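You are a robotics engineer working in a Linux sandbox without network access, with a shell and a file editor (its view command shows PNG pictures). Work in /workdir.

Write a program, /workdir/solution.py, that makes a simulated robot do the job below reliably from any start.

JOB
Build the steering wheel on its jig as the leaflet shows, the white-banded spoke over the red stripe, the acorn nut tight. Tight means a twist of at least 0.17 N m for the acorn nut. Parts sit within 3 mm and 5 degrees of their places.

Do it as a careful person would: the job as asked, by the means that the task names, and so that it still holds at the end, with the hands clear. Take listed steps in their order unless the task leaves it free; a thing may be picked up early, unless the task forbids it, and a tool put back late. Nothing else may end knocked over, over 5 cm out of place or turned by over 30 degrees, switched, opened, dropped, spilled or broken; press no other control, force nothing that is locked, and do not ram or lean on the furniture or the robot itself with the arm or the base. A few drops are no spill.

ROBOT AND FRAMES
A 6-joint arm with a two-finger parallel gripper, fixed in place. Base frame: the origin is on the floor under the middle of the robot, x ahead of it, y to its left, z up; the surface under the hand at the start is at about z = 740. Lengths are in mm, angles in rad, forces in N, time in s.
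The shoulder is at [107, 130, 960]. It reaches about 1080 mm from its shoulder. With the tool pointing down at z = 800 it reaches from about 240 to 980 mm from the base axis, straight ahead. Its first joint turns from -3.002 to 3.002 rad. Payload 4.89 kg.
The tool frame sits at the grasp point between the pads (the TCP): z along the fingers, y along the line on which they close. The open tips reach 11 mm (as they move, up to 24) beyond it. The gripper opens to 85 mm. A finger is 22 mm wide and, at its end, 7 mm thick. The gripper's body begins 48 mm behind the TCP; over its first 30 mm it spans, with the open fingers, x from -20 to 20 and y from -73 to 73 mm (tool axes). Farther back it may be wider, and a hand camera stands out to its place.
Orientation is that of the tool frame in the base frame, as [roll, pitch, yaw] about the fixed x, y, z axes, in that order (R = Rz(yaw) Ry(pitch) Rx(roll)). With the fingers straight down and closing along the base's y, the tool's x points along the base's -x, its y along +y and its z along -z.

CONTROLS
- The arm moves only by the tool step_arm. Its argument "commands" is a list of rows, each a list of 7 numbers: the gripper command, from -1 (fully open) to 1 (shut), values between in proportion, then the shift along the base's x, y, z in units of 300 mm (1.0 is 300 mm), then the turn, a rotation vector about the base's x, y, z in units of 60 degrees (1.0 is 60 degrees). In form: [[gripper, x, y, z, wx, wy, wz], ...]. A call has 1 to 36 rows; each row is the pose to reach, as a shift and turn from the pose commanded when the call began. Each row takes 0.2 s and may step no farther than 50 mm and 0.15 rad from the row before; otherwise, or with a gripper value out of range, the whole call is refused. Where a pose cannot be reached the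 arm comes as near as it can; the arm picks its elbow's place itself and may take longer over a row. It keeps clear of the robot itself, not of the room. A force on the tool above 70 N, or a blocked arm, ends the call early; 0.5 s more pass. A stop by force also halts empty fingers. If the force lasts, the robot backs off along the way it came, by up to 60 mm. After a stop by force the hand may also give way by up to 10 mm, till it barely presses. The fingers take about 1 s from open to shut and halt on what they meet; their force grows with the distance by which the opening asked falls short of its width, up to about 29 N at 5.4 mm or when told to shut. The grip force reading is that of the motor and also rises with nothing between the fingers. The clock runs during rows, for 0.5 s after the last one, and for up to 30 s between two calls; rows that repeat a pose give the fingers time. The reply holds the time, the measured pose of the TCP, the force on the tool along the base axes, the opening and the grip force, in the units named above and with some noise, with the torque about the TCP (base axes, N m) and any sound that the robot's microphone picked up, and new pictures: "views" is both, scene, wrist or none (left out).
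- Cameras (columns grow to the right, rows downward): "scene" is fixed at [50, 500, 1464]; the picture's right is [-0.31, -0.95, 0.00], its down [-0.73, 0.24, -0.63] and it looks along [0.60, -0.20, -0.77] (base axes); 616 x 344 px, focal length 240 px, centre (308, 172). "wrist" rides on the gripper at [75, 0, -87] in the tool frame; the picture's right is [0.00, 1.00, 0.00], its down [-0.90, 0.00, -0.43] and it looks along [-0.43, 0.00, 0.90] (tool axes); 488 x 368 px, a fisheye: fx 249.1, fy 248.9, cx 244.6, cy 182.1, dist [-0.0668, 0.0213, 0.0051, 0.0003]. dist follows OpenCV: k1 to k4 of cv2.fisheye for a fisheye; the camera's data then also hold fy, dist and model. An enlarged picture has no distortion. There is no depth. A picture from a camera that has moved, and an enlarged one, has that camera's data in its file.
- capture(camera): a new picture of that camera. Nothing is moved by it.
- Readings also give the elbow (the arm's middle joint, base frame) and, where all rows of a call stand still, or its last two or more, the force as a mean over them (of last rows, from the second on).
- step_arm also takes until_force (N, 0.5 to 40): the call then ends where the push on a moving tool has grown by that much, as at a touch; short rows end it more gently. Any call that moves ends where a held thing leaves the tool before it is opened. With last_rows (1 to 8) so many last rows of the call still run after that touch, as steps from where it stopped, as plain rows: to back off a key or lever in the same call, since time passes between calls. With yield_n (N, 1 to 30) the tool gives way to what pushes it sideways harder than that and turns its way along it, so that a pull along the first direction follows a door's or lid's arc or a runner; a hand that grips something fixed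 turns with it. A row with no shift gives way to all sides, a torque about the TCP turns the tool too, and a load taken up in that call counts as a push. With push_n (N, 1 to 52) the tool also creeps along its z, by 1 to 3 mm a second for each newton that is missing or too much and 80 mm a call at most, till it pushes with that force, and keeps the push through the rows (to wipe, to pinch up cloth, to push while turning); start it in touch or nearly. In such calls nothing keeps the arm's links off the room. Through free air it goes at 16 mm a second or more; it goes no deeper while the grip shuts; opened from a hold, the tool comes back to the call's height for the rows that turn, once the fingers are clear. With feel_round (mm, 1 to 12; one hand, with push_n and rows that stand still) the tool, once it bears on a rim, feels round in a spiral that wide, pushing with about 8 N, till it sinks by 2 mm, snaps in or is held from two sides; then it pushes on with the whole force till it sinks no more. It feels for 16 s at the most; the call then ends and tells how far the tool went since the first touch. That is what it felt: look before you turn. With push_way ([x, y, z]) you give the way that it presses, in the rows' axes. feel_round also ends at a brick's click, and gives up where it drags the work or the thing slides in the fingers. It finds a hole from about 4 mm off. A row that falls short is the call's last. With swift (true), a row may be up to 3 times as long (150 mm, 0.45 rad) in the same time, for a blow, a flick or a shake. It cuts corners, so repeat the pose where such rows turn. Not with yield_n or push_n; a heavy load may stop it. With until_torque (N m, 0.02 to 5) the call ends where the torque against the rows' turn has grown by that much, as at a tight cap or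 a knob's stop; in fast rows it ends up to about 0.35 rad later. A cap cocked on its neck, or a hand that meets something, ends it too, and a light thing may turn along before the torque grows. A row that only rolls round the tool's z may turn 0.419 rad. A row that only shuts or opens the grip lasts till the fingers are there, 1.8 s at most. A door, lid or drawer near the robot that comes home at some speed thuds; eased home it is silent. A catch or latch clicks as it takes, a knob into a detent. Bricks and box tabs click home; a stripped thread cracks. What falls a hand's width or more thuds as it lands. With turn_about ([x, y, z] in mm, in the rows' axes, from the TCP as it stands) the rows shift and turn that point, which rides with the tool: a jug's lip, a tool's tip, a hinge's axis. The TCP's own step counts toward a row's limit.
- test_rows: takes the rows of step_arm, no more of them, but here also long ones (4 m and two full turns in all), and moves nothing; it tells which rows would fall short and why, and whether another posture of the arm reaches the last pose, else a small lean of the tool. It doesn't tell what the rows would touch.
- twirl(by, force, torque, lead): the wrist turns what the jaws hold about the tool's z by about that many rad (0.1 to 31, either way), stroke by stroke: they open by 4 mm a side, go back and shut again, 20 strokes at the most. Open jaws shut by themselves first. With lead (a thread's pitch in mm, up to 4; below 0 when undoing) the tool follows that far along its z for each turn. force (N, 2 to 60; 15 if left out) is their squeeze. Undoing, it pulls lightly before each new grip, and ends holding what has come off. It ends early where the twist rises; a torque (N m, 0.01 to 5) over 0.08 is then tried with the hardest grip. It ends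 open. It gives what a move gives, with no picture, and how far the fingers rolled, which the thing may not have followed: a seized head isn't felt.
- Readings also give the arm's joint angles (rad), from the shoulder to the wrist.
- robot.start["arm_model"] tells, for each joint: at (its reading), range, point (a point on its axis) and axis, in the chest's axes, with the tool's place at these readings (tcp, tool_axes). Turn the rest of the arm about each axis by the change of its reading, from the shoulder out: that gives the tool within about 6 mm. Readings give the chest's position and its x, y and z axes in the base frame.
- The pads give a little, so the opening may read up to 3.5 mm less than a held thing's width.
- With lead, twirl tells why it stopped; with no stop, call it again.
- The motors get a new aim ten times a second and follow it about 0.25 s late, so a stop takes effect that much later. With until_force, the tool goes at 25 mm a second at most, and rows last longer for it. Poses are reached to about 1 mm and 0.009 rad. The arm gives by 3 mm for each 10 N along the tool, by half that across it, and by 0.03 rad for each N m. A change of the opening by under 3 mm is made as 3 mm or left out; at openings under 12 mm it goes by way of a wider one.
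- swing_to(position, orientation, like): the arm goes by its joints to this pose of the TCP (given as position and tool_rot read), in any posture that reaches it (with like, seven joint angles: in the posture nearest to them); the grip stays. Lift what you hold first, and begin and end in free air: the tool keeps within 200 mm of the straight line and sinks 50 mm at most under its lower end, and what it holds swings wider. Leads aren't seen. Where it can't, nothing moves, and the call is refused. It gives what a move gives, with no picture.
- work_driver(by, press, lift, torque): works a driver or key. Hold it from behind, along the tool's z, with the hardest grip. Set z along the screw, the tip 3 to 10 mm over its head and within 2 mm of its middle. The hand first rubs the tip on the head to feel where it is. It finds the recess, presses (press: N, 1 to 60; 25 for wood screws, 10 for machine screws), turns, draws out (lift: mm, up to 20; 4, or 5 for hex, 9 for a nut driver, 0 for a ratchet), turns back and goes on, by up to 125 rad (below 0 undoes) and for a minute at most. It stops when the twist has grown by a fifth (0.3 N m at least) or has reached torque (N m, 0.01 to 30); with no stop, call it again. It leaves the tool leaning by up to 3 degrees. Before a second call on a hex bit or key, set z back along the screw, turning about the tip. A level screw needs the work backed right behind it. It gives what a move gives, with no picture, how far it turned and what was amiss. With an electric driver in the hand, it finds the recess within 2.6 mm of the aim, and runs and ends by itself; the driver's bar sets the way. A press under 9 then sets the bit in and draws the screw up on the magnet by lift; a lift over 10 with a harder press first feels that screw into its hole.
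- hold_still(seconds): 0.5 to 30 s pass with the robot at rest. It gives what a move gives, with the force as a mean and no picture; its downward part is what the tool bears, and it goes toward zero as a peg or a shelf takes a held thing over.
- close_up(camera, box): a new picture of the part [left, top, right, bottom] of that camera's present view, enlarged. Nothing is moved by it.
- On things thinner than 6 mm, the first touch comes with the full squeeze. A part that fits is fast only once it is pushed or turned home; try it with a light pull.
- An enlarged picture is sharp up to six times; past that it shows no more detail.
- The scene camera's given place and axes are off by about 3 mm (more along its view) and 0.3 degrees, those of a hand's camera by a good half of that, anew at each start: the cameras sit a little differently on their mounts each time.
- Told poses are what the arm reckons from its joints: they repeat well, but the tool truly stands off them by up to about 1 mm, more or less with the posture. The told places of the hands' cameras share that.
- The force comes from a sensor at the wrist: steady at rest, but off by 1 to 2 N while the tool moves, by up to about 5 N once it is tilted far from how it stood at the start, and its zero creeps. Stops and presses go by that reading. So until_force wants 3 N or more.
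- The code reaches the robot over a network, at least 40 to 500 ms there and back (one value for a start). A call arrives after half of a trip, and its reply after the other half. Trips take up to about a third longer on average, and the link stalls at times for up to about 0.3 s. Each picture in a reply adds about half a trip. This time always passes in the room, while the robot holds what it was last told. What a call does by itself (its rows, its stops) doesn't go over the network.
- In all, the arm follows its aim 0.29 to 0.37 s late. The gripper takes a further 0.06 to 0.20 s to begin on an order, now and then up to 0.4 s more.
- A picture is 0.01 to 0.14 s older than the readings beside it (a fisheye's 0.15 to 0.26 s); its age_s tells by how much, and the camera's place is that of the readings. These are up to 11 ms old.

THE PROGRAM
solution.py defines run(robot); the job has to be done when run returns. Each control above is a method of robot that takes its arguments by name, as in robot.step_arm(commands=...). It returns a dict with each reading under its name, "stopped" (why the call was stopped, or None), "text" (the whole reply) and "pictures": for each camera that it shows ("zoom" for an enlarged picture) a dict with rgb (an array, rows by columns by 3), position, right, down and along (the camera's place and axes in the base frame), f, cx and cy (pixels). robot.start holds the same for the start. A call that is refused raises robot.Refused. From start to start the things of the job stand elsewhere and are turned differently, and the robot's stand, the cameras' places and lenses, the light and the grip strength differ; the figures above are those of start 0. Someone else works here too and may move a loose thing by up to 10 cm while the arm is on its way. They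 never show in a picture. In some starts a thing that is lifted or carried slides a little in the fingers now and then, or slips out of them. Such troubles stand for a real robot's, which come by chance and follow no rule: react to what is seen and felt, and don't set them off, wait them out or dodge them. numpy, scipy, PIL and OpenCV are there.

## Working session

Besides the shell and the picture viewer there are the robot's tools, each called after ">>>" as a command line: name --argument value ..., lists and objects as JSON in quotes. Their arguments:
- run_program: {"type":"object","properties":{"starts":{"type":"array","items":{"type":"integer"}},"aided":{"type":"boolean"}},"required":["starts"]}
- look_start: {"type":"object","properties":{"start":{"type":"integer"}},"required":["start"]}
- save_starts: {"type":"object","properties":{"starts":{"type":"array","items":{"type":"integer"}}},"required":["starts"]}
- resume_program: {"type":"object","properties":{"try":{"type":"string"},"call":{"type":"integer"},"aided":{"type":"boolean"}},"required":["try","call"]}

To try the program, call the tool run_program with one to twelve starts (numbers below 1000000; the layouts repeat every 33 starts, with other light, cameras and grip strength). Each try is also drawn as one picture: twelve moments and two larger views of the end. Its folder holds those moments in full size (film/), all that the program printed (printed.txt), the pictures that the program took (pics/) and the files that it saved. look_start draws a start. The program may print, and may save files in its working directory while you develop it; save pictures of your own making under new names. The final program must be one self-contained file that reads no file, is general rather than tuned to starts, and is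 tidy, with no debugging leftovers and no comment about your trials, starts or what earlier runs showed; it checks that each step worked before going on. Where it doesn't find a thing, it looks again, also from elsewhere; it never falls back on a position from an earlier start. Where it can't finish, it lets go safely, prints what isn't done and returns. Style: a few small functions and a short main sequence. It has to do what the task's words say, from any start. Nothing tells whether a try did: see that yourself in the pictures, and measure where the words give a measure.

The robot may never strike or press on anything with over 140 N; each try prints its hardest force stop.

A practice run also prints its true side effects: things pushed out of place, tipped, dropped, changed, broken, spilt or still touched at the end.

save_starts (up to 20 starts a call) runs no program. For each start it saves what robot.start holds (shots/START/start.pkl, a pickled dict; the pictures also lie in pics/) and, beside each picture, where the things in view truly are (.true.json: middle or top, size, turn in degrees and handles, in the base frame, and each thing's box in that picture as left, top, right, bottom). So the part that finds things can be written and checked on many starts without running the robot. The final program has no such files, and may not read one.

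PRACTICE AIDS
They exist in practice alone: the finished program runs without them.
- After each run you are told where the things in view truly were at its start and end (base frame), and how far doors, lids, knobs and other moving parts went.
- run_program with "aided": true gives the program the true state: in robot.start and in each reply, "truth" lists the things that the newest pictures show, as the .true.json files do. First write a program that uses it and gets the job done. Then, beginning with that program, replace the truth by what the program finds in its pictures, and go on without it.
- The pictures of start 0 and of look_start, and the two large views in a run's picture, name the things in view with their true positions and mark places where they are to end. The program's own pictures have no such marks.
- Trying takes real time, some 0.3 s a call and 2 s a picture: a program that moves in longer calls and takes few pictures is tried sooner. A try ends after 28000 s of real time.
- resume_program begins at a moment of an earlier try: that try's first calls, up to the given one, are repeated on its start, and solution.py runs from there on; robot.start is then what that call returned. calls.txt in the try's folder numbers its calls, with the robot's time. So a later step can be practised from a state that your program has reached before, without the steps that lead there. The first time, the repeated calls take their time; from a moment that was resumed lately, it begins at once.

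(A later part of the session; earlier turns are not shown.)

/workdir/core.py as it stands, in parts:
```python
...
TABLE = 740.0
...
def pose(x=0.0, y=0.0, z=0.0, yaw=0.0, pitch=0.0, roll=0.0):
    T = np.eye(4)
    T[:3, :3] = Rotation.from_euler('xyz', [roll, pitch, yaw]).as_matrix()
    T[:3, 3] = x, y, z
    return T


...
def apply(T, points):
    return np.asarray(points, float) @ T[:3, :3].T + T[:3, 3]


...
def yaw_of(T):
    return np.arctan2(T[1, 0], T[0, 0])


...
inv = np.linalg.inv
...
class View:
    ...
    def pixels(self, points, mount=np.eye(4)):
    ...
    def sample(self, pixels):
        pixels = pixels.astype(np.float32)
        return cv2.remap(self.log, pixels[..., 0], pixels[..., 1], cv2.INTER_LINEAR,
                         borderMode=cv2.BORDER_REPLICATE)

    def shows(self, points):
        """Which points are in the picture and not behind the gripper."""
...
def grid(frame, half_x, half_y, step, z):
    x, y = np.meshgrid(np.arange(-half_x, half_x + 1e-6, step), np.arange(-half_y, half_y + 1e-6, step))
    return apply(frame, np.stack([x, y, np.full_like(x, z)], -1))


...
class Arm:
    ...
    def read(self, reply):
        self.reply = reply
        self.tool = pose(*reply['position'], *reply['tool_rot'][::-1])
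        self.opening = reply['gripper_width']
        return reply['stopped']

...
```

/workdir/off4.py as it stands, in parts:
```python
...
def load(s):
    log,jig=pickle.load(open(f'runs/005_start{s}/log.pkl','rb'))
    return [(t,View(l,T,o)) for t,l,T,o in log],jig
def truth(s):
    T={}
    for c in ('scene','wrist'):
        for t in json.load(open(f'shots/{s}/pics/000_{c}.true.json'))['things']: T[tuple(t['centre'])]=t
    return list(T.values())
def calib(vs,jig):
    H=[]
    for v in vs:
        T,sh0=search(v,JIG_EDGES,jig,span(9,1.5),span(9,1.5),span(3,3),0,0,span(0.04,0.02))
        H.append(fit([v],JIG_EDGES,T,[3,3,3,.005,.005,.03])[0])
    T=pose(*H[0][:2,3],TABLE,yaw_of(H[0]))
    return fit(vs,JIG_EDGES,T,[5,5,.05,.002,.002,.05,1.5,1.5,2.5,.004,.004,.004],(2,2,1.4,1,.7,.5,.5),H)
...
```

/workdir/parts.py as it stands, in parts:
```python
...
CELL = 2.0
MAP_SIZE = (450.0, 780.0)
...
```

```bash
cd /workdir && cat edges.py parts.py
```

```text
# ---------------------------------------------------------------- edge models and their fit

def arc(radius, first, last, count=25, centre=(0.0, 0.0)):
    angles = np.radians(np.linspace(first, last, count))
    return centre + radius * np.column_stack([np.cos(angles), np.sin(angles)])


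def box(x0, x1, half):
    return np.array([[x0, -half], [x1, -half], [x1, half], [x0, half], [x0, -half]], float)


def edge(path, z, spacing=1.5, foot=False):
    """Rows of point, tangent and the way from which the edge shows, along an anticlockwise path."""
    path = np.asarray(path, float)
    run = np.r_[0, np.cumsum(np.linalg.norm(np.diff(path, axis=0), axis=1))]
    count = max(2, int(run[-1] / spacing))
    along = (np.arange(count) + 0.5) * run[-1] / count

    def at(s):
        return np.column_stack([np.interp(s, run, path[:, 0]), np.interp(s, run, path[:, 1]), np.full(count, z)])

    tangent = at(along + 0.2) - at(along - 0.2)
    tangent /= np.linalg.norm(tangent, axis=1)[:, None]
    facing = np.cross(tangent, [0, 0, 1]) if foot else np.tile([0, 0, 1.0], (count, 1))
    return np.hstack([at(along), tangent, facing])


def circle(radius, z, centre=(0.0, 0.0), spacing=0.7, foot=False):
    return edge(arc(radius, 0, 360, 73, centre), z, spacing, foot)


def sixfold(edges):
    return np.vstack([(edges.reshape(-1, 3) @ pose(yaw=k * np.pi / 3)[:3, :3].T).reshape(-1, 9) for k in range(6)])


def nearest_edges(view, pixels, normals, reach):
    """How far along its normal each pixel lies from a colour edge, and that edge's strength."""
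    steps = np.arange(-np.ceil(reach.max()) - 1, np.ceil(reach.max()) + 1.1, 0.5)
    across = pixels[:, None] + steps[:, None] * normals[:, None]
    tangents = (normals[:, ::-1] * [1, -1])[:, None]
    profile = sum(view.sample(across + shift * tangents) for shift in (-1.2, 0, 1.2)) / 3
    slope = np.linalg.norm(profile[:, 2:] - profile[:, :-2], axis=-1)
    before, here, after, steps = slope[:, :-2], slope[:, 1:-1], slope[:, 2:], steps[2:-2]
    nearness = np.maximum(0, 1 - (steps / (reach[:, None] + 0.5)) ** 2)
    worth = np.sqrt(here) * nearness * (here >= before) * (here >= after)
    best = np.arange(len(pixels)), worth.argmax(1)
    bend = np.maximum(2 * here[best] - before[best] - after[best], 1e-6)
    offset = steps[best[1]] + np.clip(0.25 * (after[best] - before[best]) / bend, -0.3, 0.3)
    return offset, here[best] * (worth[best] > 0)


def match(view, edges, T, mount, reach):
    """Pairs the model's visible edge points with edges in the picture; misfits are in mm."""
    points = apply(T, edges[:, :3])
    sight = view.camera[:3, 3] - points
    distance = np.linalg.norm(sight, axis=1)
    seen = view.shows(points) & ((edges[:, 6:] @ T[:3, :3].T * sight).sum(1) > 0.1 * distance)
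    if seen.sum() < 10:
        return None
    pixels = view.pixels(points[seen], mount)
    tangents = view.pixels(apply(T, edges[seen, :3] + 0.1 * edges[seen, 3:6]), mount) - pixels
    normals = tangents[:, ::-1] * [1, -1] / np.linalg.norm(tangents, axis=1)[:, None]
    size = np.linalg.norm(view.pixels(points[seen] + view.camera[:3, 0], mount) - pixels, axis=1)
    offset, strength = nearest_edges(view, pixels, normals, np.maximum(reach * size, 1.2))
    found = pixels + offset[:, None] * normals

    def misfit(T, mount):
        return ((view.pixels(apply(T, edges[seen, :3]), mount) - found) * normals).sum(1) / size

    return misfit, ramp(strength, 0.015, 0.07), 1 / size


def fit(views, edges, guess, doubt, reaches=(3, 2, 1.4, 1, 0.7, 0.5, 0.5), hints=None):
    """The pose that lays the edges on the pictures, the camera's misplacement, and the share of edges met.

    doubt holds how far each of the pose's six numbers may be off, then those of the camera, if it is to be fitted.
    hints give a pose for each view at which the first pairing is made.
    """
    doubt = np.array(doubt, float)
    change = np.zeros(len(doubt))

    def unpack(values):
        return guess @ nudge(values[:6]), nudge(values[6:]) if len(values) > 6 else np.eye(4)

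    share = 0.0
    for reach in reaches:
        pairs = [match(view, edges, *((hints[k], np.eye(4)) if hints else unpack(change)), reach)
                 for k, view in enumerate(views)]
        pairs, hints = [pair for pair in pairs if pair], None
        if not pairs:
            return guess, np.eye(4), 0.0
        trust, grain = (np.concatenate([pair[k] for pair in pairs]) for k in (1, 2))

        def misfits(values):
            T, mount = unpack(values)
            return np.concatenate([pair[0](T, mount) for pair in pairs])

        error = misfits(change)
        slopes = np.column_stack([(misfits(change + step) - error) * 1e3 for step in np.diag(doubt) / 1e3])
        scale = np.maximum(0.35 * reach, 0.4 * grain)
        step = np.zeros(len(doubt))
        for _ in range(4):
            weight = trust / (1 + ((error + slopes @ step) / scale) ** 2) / (3 * scale) ** 2
            step = -np.linalg.solve(slopes.T * weight @ slopes + np.eye(len(doubt)),
                                    slopes.T * weight @ error + change / doubt)
        change += step * doubt
        share = np.mean(trust * (np.abs(error + slopes @ step) < np.maximum(0.35, 0.8 * grain)))
    return *unpack(change), share


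def search(view, edges, guess, *spans):
    """The best of many poses round the guess; spans list the values to try for each of the six numbers."""
    blurred = cv2.GaussianBlur(view.log, (0, 0), 0.8)
    slopes = [cv2.Sobel(blurred, cv2.CV_32F, *order, scale=1 / 8) for order in ((1, 0), (0, 1))]
    edges = edges[::max(1, len(edges) // 300)]
    changes = np.stack(np.meshgrid(*spans), -1).reshape(-1, 6)
    poses = np.array([guess @ nudge(change) for change in changes])
    turned = edges.reshape(-1, 3, 3) @ poses[:, None, :3, :3].swapaxes(-1, -2)
    points = turned[:, :, 0] + poses[:, None, :3, 3]
    seen = view.shows(points) & ((turned[:, :, 2] * (view.camera[:3, 3] - points)).sum(-1) > 0)
    pixels = view.pixels(points)
    tangents = view.pixels(points + 0.1 * turned[:, :, 1]) - pixels
    tangents /= np.linalg.norm(tangents, axis=-1, keepdims=True) + 1e-9
    across, down = (cv2.remap(slope, pixels.astype(np.float32), None, cv2.INTER_LINEAR) for slope in slopes)
    strength = np.linalg.norm(across * tangents[..., 1:] - down * tangents[..., :1], axis=-1)
    scores = (np.tanh(strength / 0.08) * seen).sum(1) / np.maximum(seen.sum(1), 0.4 * len(edges))
    return poses[scores.argmax()], scores.max()


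def span(half, step):
    return np.arange(-half, half + 1e-9, step)


# ---------------------------------------------------------------- the parts (z = 0 is the underside)

class Kind:
    """outline and edges give its shape; spots are where and how the tool can stand on it, the best first.

    The jaws close to width, on faces that end at top, with their tips at floor; key is the hole to be lined up.
    """

    def __init__(self, name, outline, height, edges, spots, width, top, floor, key=(0, 0, 0)):
        self.name, self.height, self.edges, self.spots = name, height, np.vstack(edges), spots
        self.width, self.top, self.floor, self.key = width, top, floor, key
        self.outline = edge(np.vstack([outline, outline[:1]]), 0, 3)[:, :3]


class Part:
    def __init__(self, kind, T):
        self.kind, self.pose, self.king = kind, T, False

    def outline(self):
        return apply(self.pose, self.kind.outline)


def spoke_kind():
    side = np.array([[-87.5, 9], [-53, 9], [-51, 7], [-42, 5.5], [-33, 8], [-18, 5.7], [-13, 7], [-11.5, 9], [30, 9],
                     [32, 7], [42, 5.7], [60, 7.6], [72, 8.3], [82.5, 6.8], [87.5, 2.6]])
    edges = [edge(box(-87.5, -53, 9), 18), edge(box(-11.5, 30, 9), 18), circle(3.5, 18, (-72, 0), 0.4),
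             edge([[-53, 9], [-87.5, 9], [-87.5, -9], [-53, -9]], 0, 3, True),
             edge([[30, 9], [-11.5, 9]], 0, 3, True), edge([[-11.5, -9], [30, -9]], 0, 3, True),
             edge(np.vstack([[[68, 8.1]], side[-3:], side[:-4:-1] * [1, -1], [[68, -8.1]]]), 9, 2)]
    spots = [pose(x, 0, 0, yaw) for x in (9, 0, 19) for yaw in (np.pi, 0)]
    return Kind('spoke', np.vstack([side * [1, -1], side[::-1]]), 18, edges, spots, 18, 18, 9.7, (-72, 0, 0))


def felloe_kind():
    def bow(radius, first, last):
        return arc(radius, first, last, 25, (-114, 0))

    outline = np.vstack([bow(130, -29.75, 29.75), bow(98, 29.75, -29.75)])
    foot = np.vstack([bow(130, 5, 29.75), bow(98, 29.75, 6.5)])
    edges = [edge(np.vstack([outline, outline[:1]]), 18, 3), edge(foot, 0, 5, True), edge(foot[::-1] * [1, -1], 0, 5, True),
             edge(bow(121, -29, 29), 18, 2), edge(bow(125, -29, 29), 18, 2)]
    edges += [circle(4.1, 18, centre, 0.5) for centre in arc(114, -17, 17, 2, (-114, 0))]
    spots = [pose(-114) @ pose(yaw=np.radians(angle)) @ pose(114, 0, 0, yaw)
             for angle in (0, 8, -8, 16, -16, 23, -23) for yaw in (np.pi / 2, -np.pi / 2)]
    return Kind('felloe', outline, 18, edges, spots, 32, 18, 9.7)


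def plate_kind():
    edges = [circle(47, 4, spacing=3), circle(18, 14.5, spacing=1.5), circle(6.5, 15, spacing=0.5)]
    spots = [pose(yaw=angle) for angle in np.radians(np.arange(0, 360, 15))]
    return Kind('hub plate', arc(47, 0, 350, 36), 15, edges, spots, 36, 15, 6)


def nut_kind():
    corners = arc(12 / np.cos(np.pi / 6), 30, 390, 7)
    shoulder = edge(corners, 15, 0.8, True)
    shoulder[:, 8] = 0.6
    spots = [pose(yaw=angle) for angle in np.radians(np.arange(30, 390, 60))]
    return Kind('acorn nut', corners[:-1], 26, [shoulder, edge(corners, 0, 0.8, True)], spots, 24, 15, 4)


SPOKE, FELLOE, PLATE, NUT = spoke_kind(), felloe_kind(), plate_kind(), nut_kind()
JIG_EDGES = sixfold(np.vstack([circle(2.5, 34, (33, 0)), edge(arc(47, 16, 44), 37, 2),
                               edge(arc(98, 7, 53, 5), 29, 3), edge(arc(130, 6, 54, 5), 29, 3),
                               *(circle(3.5, 40, centre, 1) for centre in arc(114, -17, 17, 2))]))


# ---------------------------------------------------------------- finding parts

CELL = 2.0
MAP_SIZE = (450.0, 780.0)
BENCH_FRONT = -226.0


def cells(jig, points):
    """Column and row of points on the bench's map, which has the jig in its middle and x along the stripe."""
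    return (apply(inv(jig), points)[..., :2] + MAP_SIZE) / CELL


def tint(view, jig, points):
    """How much redder and how much yellower than the bare bench the view shows the points."""
    bench = grid(jig, 200, 640, 10, 0).reshape(-1, 3)
    bench = bench[view.shows(bench) & (np.linalg.norm(bench - jig[:3, 3], axis=1) > 160)]
    bench = bench[np.argsort(np.linalg.norm(bench - view.camera[:3, 3], axis=1))[:1200]]
    bare = np.median(-np.diff(view.sample(view.pixels(bench[None]))), (0, 1)) if len(bench) else 0
    return -np.diff(view.sample(view.pixels(points))) - bare


def chart(views, jig):
    """The views' tints laid on the bench's map, and the cells that they show."""
    points = grid(jig, *MAP_SIZE, CELL, 15)
    total, weight = np.zeros((*points.shape[:2], 2)), np.zeros(points.shape[:2])
    for view in views:
        sight = view.camera[:3, 3] - points
        steep = sight[..., 2] / np.linalg.norm(sight, axis=-1)
        trust = view.shows(points) * (steep > 0.55) * steep ** 10
        total += tint(view, jig, points) * trust[..., None]
        weight += trust
    return (total / np.maximum(weight, 1e-9)[..., None]).astype(np.float32), weight > 0


def disc(radius):
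    return cv2.getStructuringElement(cv2.MORPH_ELLIPSE, (2 * int(radius / CELL) + 1,) * 2)


def fill(image, corners, value):
    return cv2.fillPoly(image, [np.round(corners * 8).astype(np.int32)], value, shift=3)


def shapes(kind, marks, open_cells):
    """Places where the kind's outline stands out in the marks: (score, column, row, yaw), the best first."""
    half = int((np.linalg.norm(kind.outline, axis=1).max() + 12) / CELL)
    best, turns = np.zeros_like(marks), np.zeros_like(marks)
    for yaw in np.radians(np.arange(0, {SPOKE: 180, FELLOE: 360}.get(kind, 1), 4)):
        inside = fill(np.zeros((2 * half + 1,) * 2, np.uint8), apply(pose(yaw=yaw), kind.outline)[:, :2] / CELL + half, 1)
        around = cv2.dilate(inside, disc(10)) - cv2.dilate(inside, disc(4))
        score = cv2.filter2D(marks, -1, inside / inside.sum() - 0.8 * around / around.sum(), borderType=cv2.BORDER_CONSTANT)
        turns[score > best] = yaw
        best = np.maximum(best, score)
    rows, columns = np.nonzero((best == cv2.dilate(best, disc(14))) & (best > 0.5) & open_cells)
    return [(best[r, c], c, r, turns[r, c]) for r, c in zip(rows, columns)]


def detect(tints, open_cells, jig):
    """The parts that lie in the open cells of the map."""
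    if not open_cells.any():
        return []
    left, top, width, height = cv2.boundingRect(open_cells.astype(np.uint8))
    window = np.s_[top:top + height, left:left + width]
    red, yellow = np.moveaxis(tints[window], -1, 0)
    brass = ramp(yellow, 0.3, 0.45) * open_cells[window]
    wood = np.maximum(ramp(red, 0.07, 0.17), ramp(-yellow, 0.06, 0.12)) * open_cells[window]
    found = [(score + bonus, kind, column, row, yaw)
             for kind, marks, bonus in ((PLATE, brass, 1), (FELLOE, wood, 0), (SPOKE, wood, 0), (NUT, brass, 0.2))
             for score, column, row, yaw in shapes(kind, marks.astype(np.float32), open_cells[window])]
    parts, taken = [], ~open_cells
    for score, kind, column, row, yaw in sorted(found, key=lambda item: -item[0]):
        part = Part(kind, jig @ pose(*(np.array([left + column, top + row]) * CELL - MAP_SIZE), 0, yaw))
        area = fill(np.zeros(taken.shape, np.uint8), cells(jig, part.outline()), 1) > 0
        if taken[area].mean() < 0.2:
            part.score = score
            parts.append(part)
            taken = taken | area
    return parts


def refine(view, jig, part):
    """Sets the lying part's exact pose from the view; gives the share of its edges that were met."""
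    kind = part.kind
    turns = {SPOKE: np.r_[span(0.06, 0.03), span(0.06, 0.03) + np.pi], FELLOE: span(0.08, 0.04),
             NUT: span(0.5, 0.1), PLATE: 0}[kind]
    tries = [search(view, kind.edges, part.pose, span(7.5 if kind is SPOKE else 4.5, 1.5), span(4.5, 1.5), 0, 0, 0, turn)[0]
             for turn in np.split(np.atleast_1d(turns), 2 if kind is SPOKE else 1)]
    fits = [fit([view], kind.edges, T, [3, 3, 0.3, 0.001, 0.001, 0.1], (2, 1.4, 1, 0.7, 0.5)) for T in tries]
    T, _, share = max(fits, key=lambda result: result[2])
    part.pose = pose(T[0, 3], T[1, 3], TABLE, yaw_of(T))
    if kind is SPOKE:
        part.king = np.median(tint(view, jig, grid(part.pose @ pose(54), 6, 4, 1, 14))[..., 0]) < 0.08
    return share
```

```bash
cd /workdir && cat off4.py main_look.py off2.py tile.py
```

```text
import sys,pickle,json,time
exec(open('core.py').read()+open('edges.py').read()+open('parts.py').read())
from off1 import S
def load(s):
    log,jig=pickle.load(open(f'runs/005_start{s}/log.pkl','rb'))
    return [(t,View(l,T,o)) for t,l,T,o in log],jig
def truth(s):
    T={}
    for c in ('scene','wrist'):
        for t in json.load(open(f'shots/{s}/pics/000_{c}.true.json'))['things']: T[tuple(t['centre'])]=t
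    return list(T.values())
def calib(vs,jig):
    H=[]
    for v in vs:
        T,sh0=search(v,JIG_EDGES,jig,span(9,1.5),span(9,1.5),span(3,3),0,0,span(0.04,0.02))
        H.append(fit([v],JIG_EDGES,T,[3,3,3,.005,.005,.03])[0])
    T=pose(*H[0][:2,3],TABLE,yaw_of(H[0]))
    return fit(vs,JIG_EDGES,T,[5,5,.05,.002,.002,.05,1.5,1.5,2.5,.004,.004,.004],(2,2,1.4,1,.7,.5,.5),H)
if __name__=='__main__':
  for s in S:
    V,jig=load(s)
    jig,m,sh=calib([v for t,v in V if t in('jig','top')],jig); jig=pose(*jig[:2,3],TABLE,yaw_of(jig))
    for t,v in V: v.camera=v.camera@m
    vs=[v for t,v in V if t=='survey']; t0=time.time()
    tints,seen=chart(vs,jig)
    L=grid(pose(),*MAP_SIZE,CELL,0)
    op=seen&(np.hypot(L[...,0],L[...,1])>152)&(L[...,0]>BENCH_FRONT)&(np.abs(L[...,1])<680)
    parts=detect(tints,op,jig); t1=time.time()
    out=f'{s} {jig[:2,3].round(1)} {m[:3,3].round(1)} {sh:.2f} n={len(parts)}'; TT=truth(s); es=[];sc=[]
    for p in parts:
        v=min(vs,key=lambda v:np.linalg.norm(v.camera[:2,3]-p.pose[:2,3])+1e3*(1-v.shows(p.outline()).mean()))
        sh=refine(v,jig,p); c=apply(p.pose,[-6.5 if p.kind is FELLOE else 0,0,0])
        t=min(TT,key=lambda t:np.linalg.norm(c[:2]-t['centre'][:2])); e=np.linalg.norm(c[:2]-t['centre'][:2]); a=np.degrees(wrap(yaw_of(p.pose)-np.radians(t['yaw'])))
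        if p.kind is NUT: a=(a+30)%60-30
        if p.kind is PLATE: a=0
        if e>2.5 or abs(a)>3 or p.king!=(t['name']=='king spoke') or p.kind.name not in t['name']: out+=f'\n    {p.kind.name} {apply(inv(jig),c)[:2].round()} sc{p.score:.2f} sh{sh:.2f} e{e:.1f} a{a:.0f} k{p.king} {t["name"]}'
        else: es.append(sh);sc.append(p.score)
    print(out,f'| min sh {min(es):.2f} sc {min(sc):.2f} {t1-t0:.1f}s {time.time()-t1:.1f}s')
def run(robot):
    arm=Arm(robot)
    cmd=[arm.tool.copy()]
    def go(T,tag,step=35,rest=1,**kw):
        ps=line(cmd[0],T,step); ps+=ps[-1:]*rest
        rows=[[-1.0,*((P-cmd[0])[:3,3]/300).tolist(),*(Rotation.from_matrix(P[:3,:3]@cmd[0][:3,:3].T).as_rotvec()/np.radians(60)).tolist()] for P in ps]
        t=arm.reply['time'];arm.read(robot.step_arm(commands=rows,**kw)); cmd[0]=T
        print(tag,(arm.tool-T)[:3,3].round(1),(1000*Rotation.from_matrix(arm.tool[:3,:3]@T[:3,:3].T).as_rotvec()).round(0),round(arm.reply['time']-t,1))
    for x,y,yaw in ((650,380,4.0),(500,200,1.0),(560,400,5.0)):
        T=pose(x,y,900,yaw)@DOWN
        go(T,'far'); go(T,'same'); 
        T=pose(z=-30)@T; go(T,'down30')
        for k in range(3): T=pose(x=0.3)@T; go(T,'x+.3')
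        for k in range(2): T=T@pose(yaw=0.003); go(T,'yaw')
        for k in range(3): T=pose(z=-6)@T; go(T,'down6',step=2,until_force=8)
import sys,pickle
exec(open('core.py').read()+open('edges.py').read())
from off1 import load,S
def draw(view,edges,T,mount=np.eye(4),k=2):
    im=cv2.resize(view.rgb[:,:,::-1],None,fx=k,fy=k,interpolation=cv2.INTER_CUBIC)
    P=apply(T,edges[:,:3]); s=view.camera[:3,3]-P
    seen=view.shows(P)&((edges[:,6:]@T[:3,:3].T*s).sum(1)>0.1*np.linalg.norm(s,axis=1))
    for u in (view.pixels(P[seen],mount)+0.5)*k-0.5: cv2.circle(im,(int(u[0]*16),int(u[1]*16)),10,(0,255,0),-1,cv2.LINE_AA,4)
    return im
G={'pin':sixfold(circle(2.5,35,(33,0))),'pintop':sixfold(circle(1.5,36,(33,0))),
 'stud':circle(5.5,64),
 'dowel':sixfold(np.vstack([circle(3.5,40,arc(114,17,-17,2)[k],1) for k in (0,1)])),
 'hex':edge(arc(17/np.cos(np.pi/6),30,390,7),38),
 'stripe':np.vstack([edge([[56,y],[88,y]],12) for y in(-15,15)]),
 'notch':sixfold(np.vstack([edge([[100,y],[127,y]],29,2) for y in(-10,10)])),
 'wedge':sixfold(np.vstack([edge([[22,y],[44,y]],36.5,2) for y in(-10,10)])),
 'hubrim':sixfold(edge(arc(47,16,44),37,2)),
 'rim':sixfold(np.vstack([edge(arc(98,7,53,5),29,3),edge(arc(130,6,54,5),29,3)])),
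}
if __name__=='__main__':
  E=np.vstack([G[k] for k in ('pin','pintop','dowel','notch','stripe','stud')])
  for s in S:
    V,jig=load(s); vs=[v for t,v in V if t in('hub','all')]
    T,m,sh=fit(vs,E,jig,[5,5,.5,.002,.002,.05,1.5,1.5,1.5,.004,.004,.004],(4,3,2.5,2,1.4,1,.7,.5,.5))
    out=f'{s} {T[:3,3].round(1)} {np.degrees(yaw_of(T)):.2f} m {m[:3,3].round(1)} {np.degrees(cv2.Rodrigues(m[:3,:3])[0].ravel()).round(2)} sh {sh:.2f} |'
    for v in vs: v.camera=v.camera@m
    for k in G:
        t,_,h=fit(vs,G[k],T,[1,1,5,1e-5,1e-5,.003],(1,.7,.5,.5)); out+=f' {k} {t[2,3]-T[2,3]:.1f}/{h:.2f}'
    print(out)
    if s==3: cv2.imwrite('m.png',np.vstack([np.hstack([draw(v,np.vstack(list(G.values())),T) for v in vs[i:i+2]]) for i in (0,2)]))
import sys,cv2,numpy as np,os
def tile(fs,cols=2,h=None,out='m.png'):
    ims=[cv2.imread(f) for f in fs]
    if h: ims=[cv2.resize(i,(int(i.shape[1]*h/i.shape[0]),h),interpolation=cv2.INTER_CUBIC if h>i.shape[0] else cv2.INTER_AREA) for i in ims]
    H=max(i.shape[0] for i in ims);W=max(i.shape[1] for i in ims)
    rows=(len(ims)+cols-1)//cols
    o=np.zeros((rows*H,cols*W,3),np.uint8)
    for k,(i,f) in enumerate(zip(ims,fs)):
        r,c=divmod(k,cols); o[r*H:r*H+i.shape[0],c*W:c*W+i.shape[1]]=i
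        cv2.putText(o,os.path.basename(f)[:-4],(c*W+4,r*H+14),0,0.45,(0,255,255),1)
    cv2.imwrite(out,o)
if __name__=='__main__':
    tile(sys.argv[3:],int(sys.argv[1]),int(sys.argv[2]) or None)
```

View /workdir/start0/pics/000_scene.png

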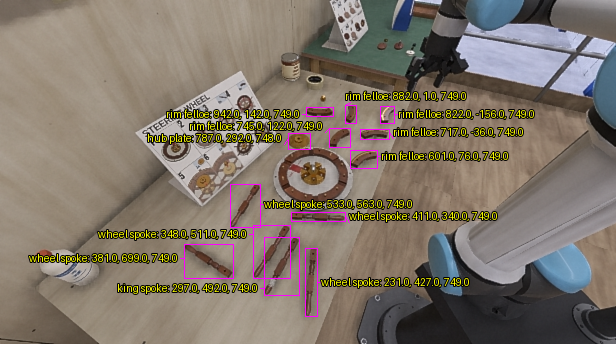

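```bash
cd /workdir && cat off1.py | head -20; ls runs runs/005_start3 runs/005_start3/pics | head -80; cat shots/3/pics/000_scene.true.json | head -c 1500
```

```text
from core import *
import pickle,sys
S=[1,2,3,4,5,7,8,12,13,14,17,18]
def load(s):
    log,jig=pickle.load(open(f'runs/005_start{s}/log.pkl','rb'))
    return [(t,View(l,T,o)) for t,l,T,o in log],jig
def colour_maps(view,points,bench):
    c=view.sample(view.pixels(points)); seen=view.shows(points)
    f=np.stack([c[...,0]-c[...,1],c[...,1]-c[...,2],c[...,1]],-1)
    f-=np.median(f[seen&bench],0)
    return f,seen,c
if __name__=='__main__':
    rows=[]
    for s in map(int,sys.argv[1:]):
        V,jig=load(s); fr=jig@pose(yaw=-np.pi/2)
        P=grid(fr,720,320,2.2,15)[::-1]; L=apply(inv(jig),P); bench=(np.abs(L[...,0])<200)&(np.abs(L[...,1])<650)&(np.hypot(L[...,0],L[...,1])>160)
        F=0;W=0;C=0
        for t,v in V:
            if t!='survey': continue
            f,seen,c=colour_maps(v,P,bench)
runs:
002_start0
003_start0
004_start0
005_start1
005_start12
005_start13
005_start14
005_start17
005_start18
005_start2
005_start3
005_start4
005_start5
005_start7
005_start8
006_start0

runs/005_start3:
calls.txt
film
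film.png
log.pkl
pics
printed.txt
solution.py

runs/005_start3/pics:
000_scene.json
000_scene.png
000_wrist.json
000_wrist.png
002_wrist.json
002_wrist.png
004_wrist.json
004_wrist.png
005_zoom.json
005_zoom.png
006_zoom.json
006_zoom.png
009_wrist.json
009_wrist.png
010_zoom.json
010_zoom.png
011_zoom.json
011_zoom.png
014_wrist.json
014_wrist.png
015_zoom.json
015_zoom.png
016_zoom.json
016_zoom.png
018_wrist.json
018_wrist.png
021_wrist.json
021_wrist.png
024_wrist.json
024_wrist.png
026_wrist.json
026_wrist.png
029_wrist.json
029_wrist.png
{"time_s": 0.0, "things": [{"name": "king spoke", "centre": [213.0, 507.0, 749.0], "size": [175.0, 18.0, 18.0], "yaw": 113.0, "tilt": 0, "foot_top_z": [740.0, 758.0], "box": [269, 201, 279, 261]}, {"name": "wheel spoke", "centre": [301.0, 357.0, 749.0], "size": [175.0, 18.0, 18.0], "yaw": -140.0, "tilt": 0, "foot_top_z": [740.0, 758.0], "box": [245, 172, 295, 191]}, {"name": "wheel spoke", "centre": [270.0, 566.0, 749.0], "size": [175.0, 18.0, 18.0], "yaw": 130.0, "tilt": 0, "foot_top_z": [740.0, 758.0], "box": [239, 212, 255, 274]}, {"name": "wheel spoke", "centre": [405.0, 634.0, 749.0], "size": [175.0, 18.0, 18.0], "yaw": 171.0, "tilt": 0, "foot_top_z": [740.0, 758.0], "box": [168, 228, 216, 265]}, {"name": "wheel spoke", "centre": [495.0, 516.0, 749.0], "size": [175.0, 18.0, 18.0], "yaw": -126.0, "tilt": 0, "foot_top_z": [740.0, 758.0], "box": [164, 187, 222, 218]}, {"name": "wheel spoke", "centre": [107.0, 480.0, 749.0], "size": [175.0, 18.0, 18.0], "yaw": 147.0, "tilt": 0, "foot_top_z": [740.0, 758.0], "box": [292, 208, 331, 260]}, {"name": "rim felloe", "centre": [552.0, 26.0, 749.0], "size": [44.0, 129.0, 18.0], "yaw": 70.0, "tilt": 0, "foot_top_z": [740.0, 758.0], "box": [246, 102, 267, 118]}, {"name": "rim felloe", "centre":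 [685.0, -87.0, 749.0], "size": [44.0, 129.0, 18.0], "yaw": 57.0, "tilt": 0, "foot_top_z": [740.0, 758.0], "box": [238, 85, 253, 100]}, {"name": "rim felloe", "centre": [634.0, 80.0, 749.0], "size": [44.0, 129.0, 18.0], "yaw": 47.0, "tilt": 0, "f
```

```bash
cd /workdir && cat > off5.py <<'EOF'
import sys
exec(open('off4.py').read().split("if __name__")[0])
rows=[]
for s in map(int,sys.argv[1:]):
    V,jig=load(s)
    jig,m,sh=calib([v for t,v in V if t in('jig','top')],jig); jig=pose(*jig[:2,3],TABLE,yaw_of(jig))
    for t,v in V: v.camera=v.camera@m
    vs=[v for t,v in V if t=='survey']
    P=grid(jig,*MAP_SIZE,CELL,0); tot=0;w=0
    for v in vs:
        sight=v.camera[:3,3]-P; steep=sight[...,2]/np.linalg.norm(sight,axis=-1)
        tr=v.shows(P)*(steep>0.45)*steep**10
        tot=tot+(np.exp(v.sample(v.pixels(P)))-12)*tr[...,None]; w=w+tr
    im=(tot/np.maximum(w,1e-9)[...,None]).clip(0,255).astype(np.uint8)
    im=np.ascontiguousarray(np.rot90(im)[:,::-1][...,::-1])
    rows.append(im[40:380])
    print(s,[round(t['yaw']) for t in truth(s) if 'leaf' in t['name']],[(t['name'],apply(inv(jig),t['centre']).round().tolist(),t['size']) for t in truth(s) if not any(k in t['name'] for k in ('spoke','felloe','plate','nut'))])
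cv2.imwrite('m.png',np.vstack([np.hstack(rows[i:i+2]) for i in range(0,len(rows),2)]))
EOF
python off5.py 1 3 7 13 17 18
```

```text
1 [] []
3 [] []
7 [] []
13 [] []
17 [] []
18 [] []
```

View /workdir/m.png

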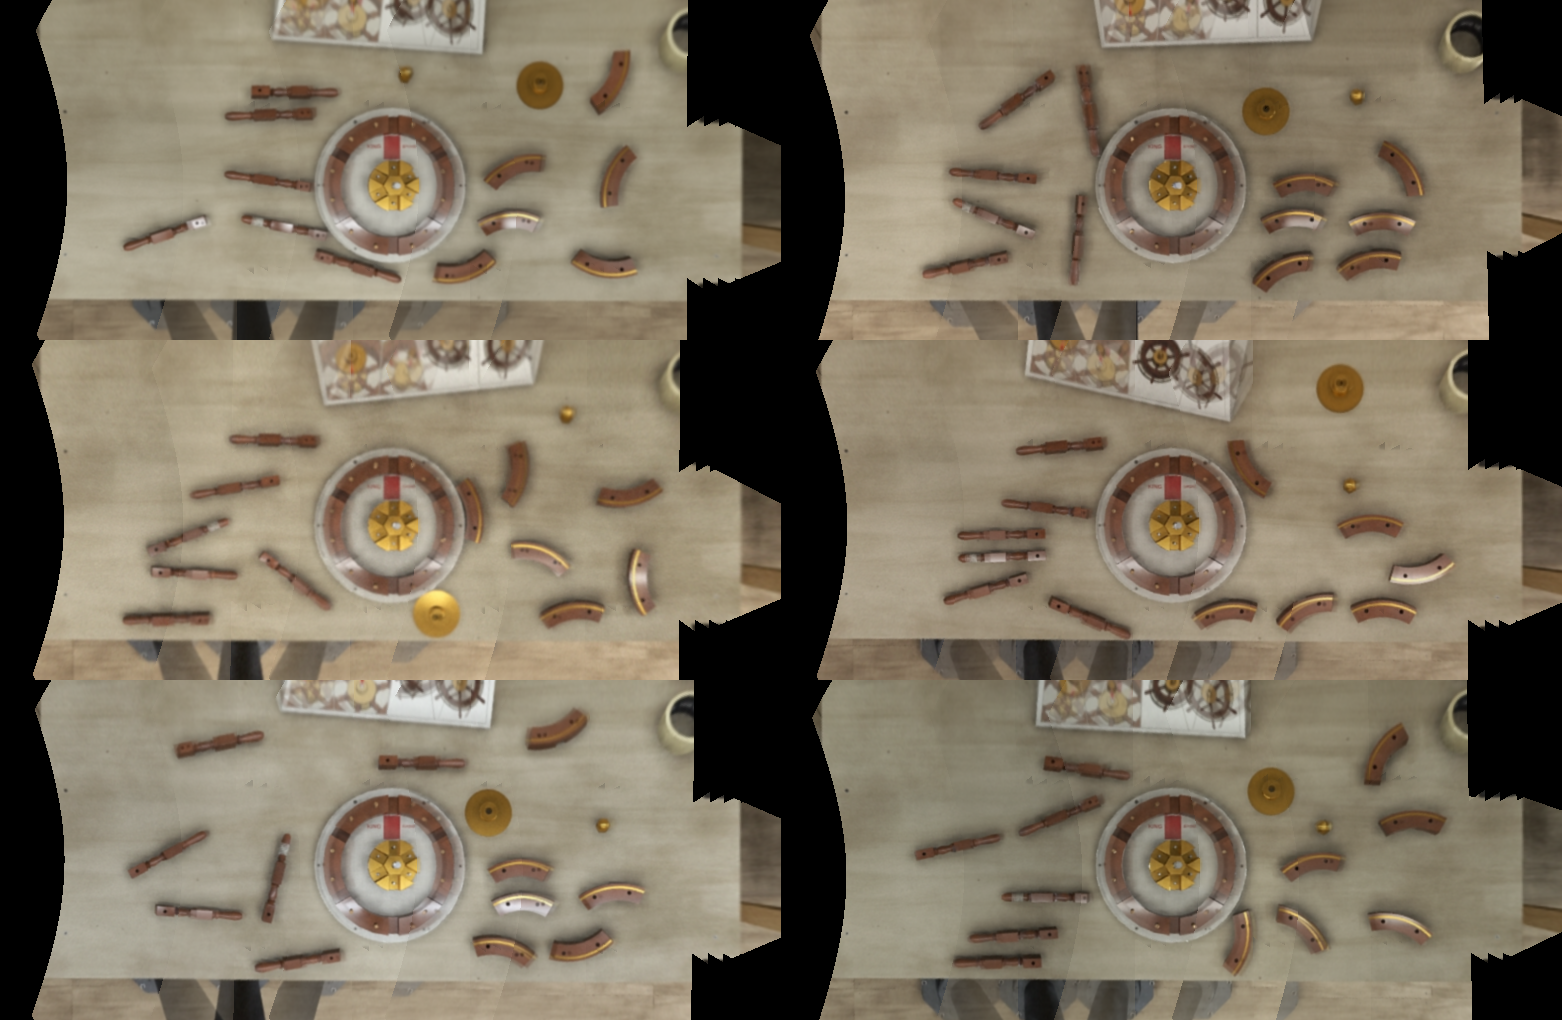

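```bash
cd /workdir && cat > t1.py <<'EOF'
exec(open('off4.py').read().split("if __name__")[0])
for s in range(20):
    TT=truth(s); d=[(np.hypot(t['centre'][0]-60,t['centre'][1]),t['name']) for t in TT]
    st=pickle.load(open(f'shots/{s}/start.pkl','rb'))
    print(s,len(TT),'%.0f %s'%min(d),'%.0f %s'%max(d),np.round(st['chest position'] if 'chest position' in st else 0),np.round(st['arm_model']['joints'][0]['point']) if 'joints' in st['arm_model'] else '')
print(st.keys()); print(st['arm_model'])
EOF
python t1.py; cat runs/006_start0/calls.txt | head -8; cat runs/006_start0/printed.txt | head -24
```

```text
0 14 460 wheel spoke 982 acorn nut [ -0.  -0. 960.] 
1 14 444 wheel spoke 1012 rim felloe [  0.  -0. 960.] 
2 14 444 rim felloe 835 rim felloe [  0.  -0. 960.] 
3 14 431 wheel spoke 851 acorn nut [  0.  -0. 960.] 
4 14 360 wheel spoke 958 rim felloe [  0.   0. 960.] 
5 15 392 wheel spoke 902 rim felloe [ -0.  -0. 960.] 
6 14 386 wheel spoke 996 rim felloe [  0.   0. 960.] 
7 13 395 wheel spoke 937 rim felloe [ -0.   0. 960.] 
8 14 311 wheel spoke 956 rim felloe [ -0.   0. 960.] 
9 14 345 wheel spoke 868 rim felloe [  0.  -0. 960.] 
10 14 392 wheel spoke 916 rim felloe [ -0.  -0. 960.] 
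11 14 423 rim felloe 864 rim felloe [ -0.   0. 960.] 
12 14 517 wheel spoke 1021 rim felloe [  0.  -0. 960.] 
13 14 447 wheel spoke 1029 hub plate [ -0.  -0. 960.] 
14 14 464 wheel spoke 1027 acorn nut [ -0.   0. 960.] 
15 14 445 wheel spoke 980 rim felloe [ -0.  -0. 960.] 
16 13 397 wheel spoke 952 rim felloe [ -0.   0. 960.] 
17 14 300 wheel spoke 948 rim felloe [  0.   0. 960.] 
18 14 479 wheel spoke 1025 rim felloe [  0.  -0. 960.] 
19 14 530 wheel spoke 977 rim felloe [ -0.  -0. 960.] 
dict_keys(['stopped', 'text', 'time', 'position', 'tool_rot', 'contact_force', 'wrist_torque', 'gripper_width', 'finger_force', 'joint angles', 'elbow', 'chest position', 'chest axes', 'pictures', 'arm_model'])
{'at': [1.1582, 0.01065, 0.0, 1.84377, 1.85476, 1.57062, 1.15838], 'range': [[-2.96706, 2.96706], [-1.65806, 1.95477], [0.0, 0.0], [0.03491, 2.86234], [-1.15192, 4.76475], [-2.96706, 2.96706], [-3.05433, 3.05433]], 'point': [[60.0, 0.0, 0.0], [-66.4, 55.3, 0.0], [-66.4, 55.3, 0.0], [55.4, 7.0, 425.0], [206.3, 351.7, 315.2], [90.0, 402.6, 315.2], [130.1, 494.3, 215.3]], 'axis': [[0.0, 0.0, 1.0], [-0.9161, 0.401, 0.0], [0.0, 0.0, 0.0], [-0.9161, 0.401, 0.0], [0.9161, -0.401, 0.0], [-0.401, -0.9161, -0.0002], [0.0, 0.0003, -1.0]], 'slides': [False, False, False, False, False, False, False], 'tcp': [130.1, 494.3, 73.2], 'tool_axes': [[-1.0, 0.0002, 0.0], [0.0002, 1.0, 0.0003], [0.0, 0.0003, -1.0]]}
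1 3.6 s step_arm
2 4.7 s step_arm
3 5.7 s step_arm
4 6.7 s step_arm
5 7.8 s step_arm
6 8.8 s step_arm
7 9.9 s step_arm
8 10.9 s step_arm
far [-0.6 -0.1  0.2] [ 3. -0. -5.] 3.6
same [-0.5 -0.4  0.3] [ 3. -1. -7.] 1.1
down30 [-0.5 -0.2 -0.5] [ 3. -0. -7.] 1.0
x+.3 [-0.8 -0.2 -0.4] [ 3. -1. -7.] 1.0
x+.3 [ 0.  -0.6 -0.2] [ 3. -1. -7.] 1.1
x+.3 [-0.3 -0.6 -0.2] [ 3. -1. -7.] 1.0
yaw [-0.3 -0.6 -0.2] [ 3. -1. -4.] 1.1
yaw [-0.3 -0.6 -0.2] [ 3. -1. -1.] 1.0
down6 [-0.5 -0.6  0.1] [ 3. -0. -1.] 1.4
down6 [-0.3 -0.6  0. ] [ 3. -1. -1.] 1.5
down6 [-0.3 -0.1 -0.2] [ 3. -1. -1.] 1.4
far [ 0.2 -0.4 -0.2] [ 1. -5. -2.] 5.7
same [ 0.2 -0.3 -0.3] [-1. -4. -0.] 1.0
down30 [-0.1  0.   0.4] [ 0.  0. -2.] 1.0
x+.3 [-0.4  0.1  0.5] [0. 0. 0.] 1.1
x+.3 [ 0.2 -0.3  0.4] [0. 0. 0.] 1.0
x+.3 [-0.1 -0.3  0.4] [0. 0. 0.] 1.0
yaw [-0.1 -0.3  0.4] [0. 0. 3.] 1.1
yaw [-0.1 -0.3  0.4] [0. 0. 6.] 1.0
down6 [-0.2 -0.5  0.1] [0. 0. 6.] 1.5
down6 [-0.4 -0.6 -0.4] [0. 0. 6.] 1.4
down6 [-0.2 -0.4  0.1] [0. 0. 6.] 1.4
far [ 0.   0.1 -0.1] [-5.  0. -5.] 7.5
same [0.1 0.  0. ] [-3.  1. -5.] 1.0
```

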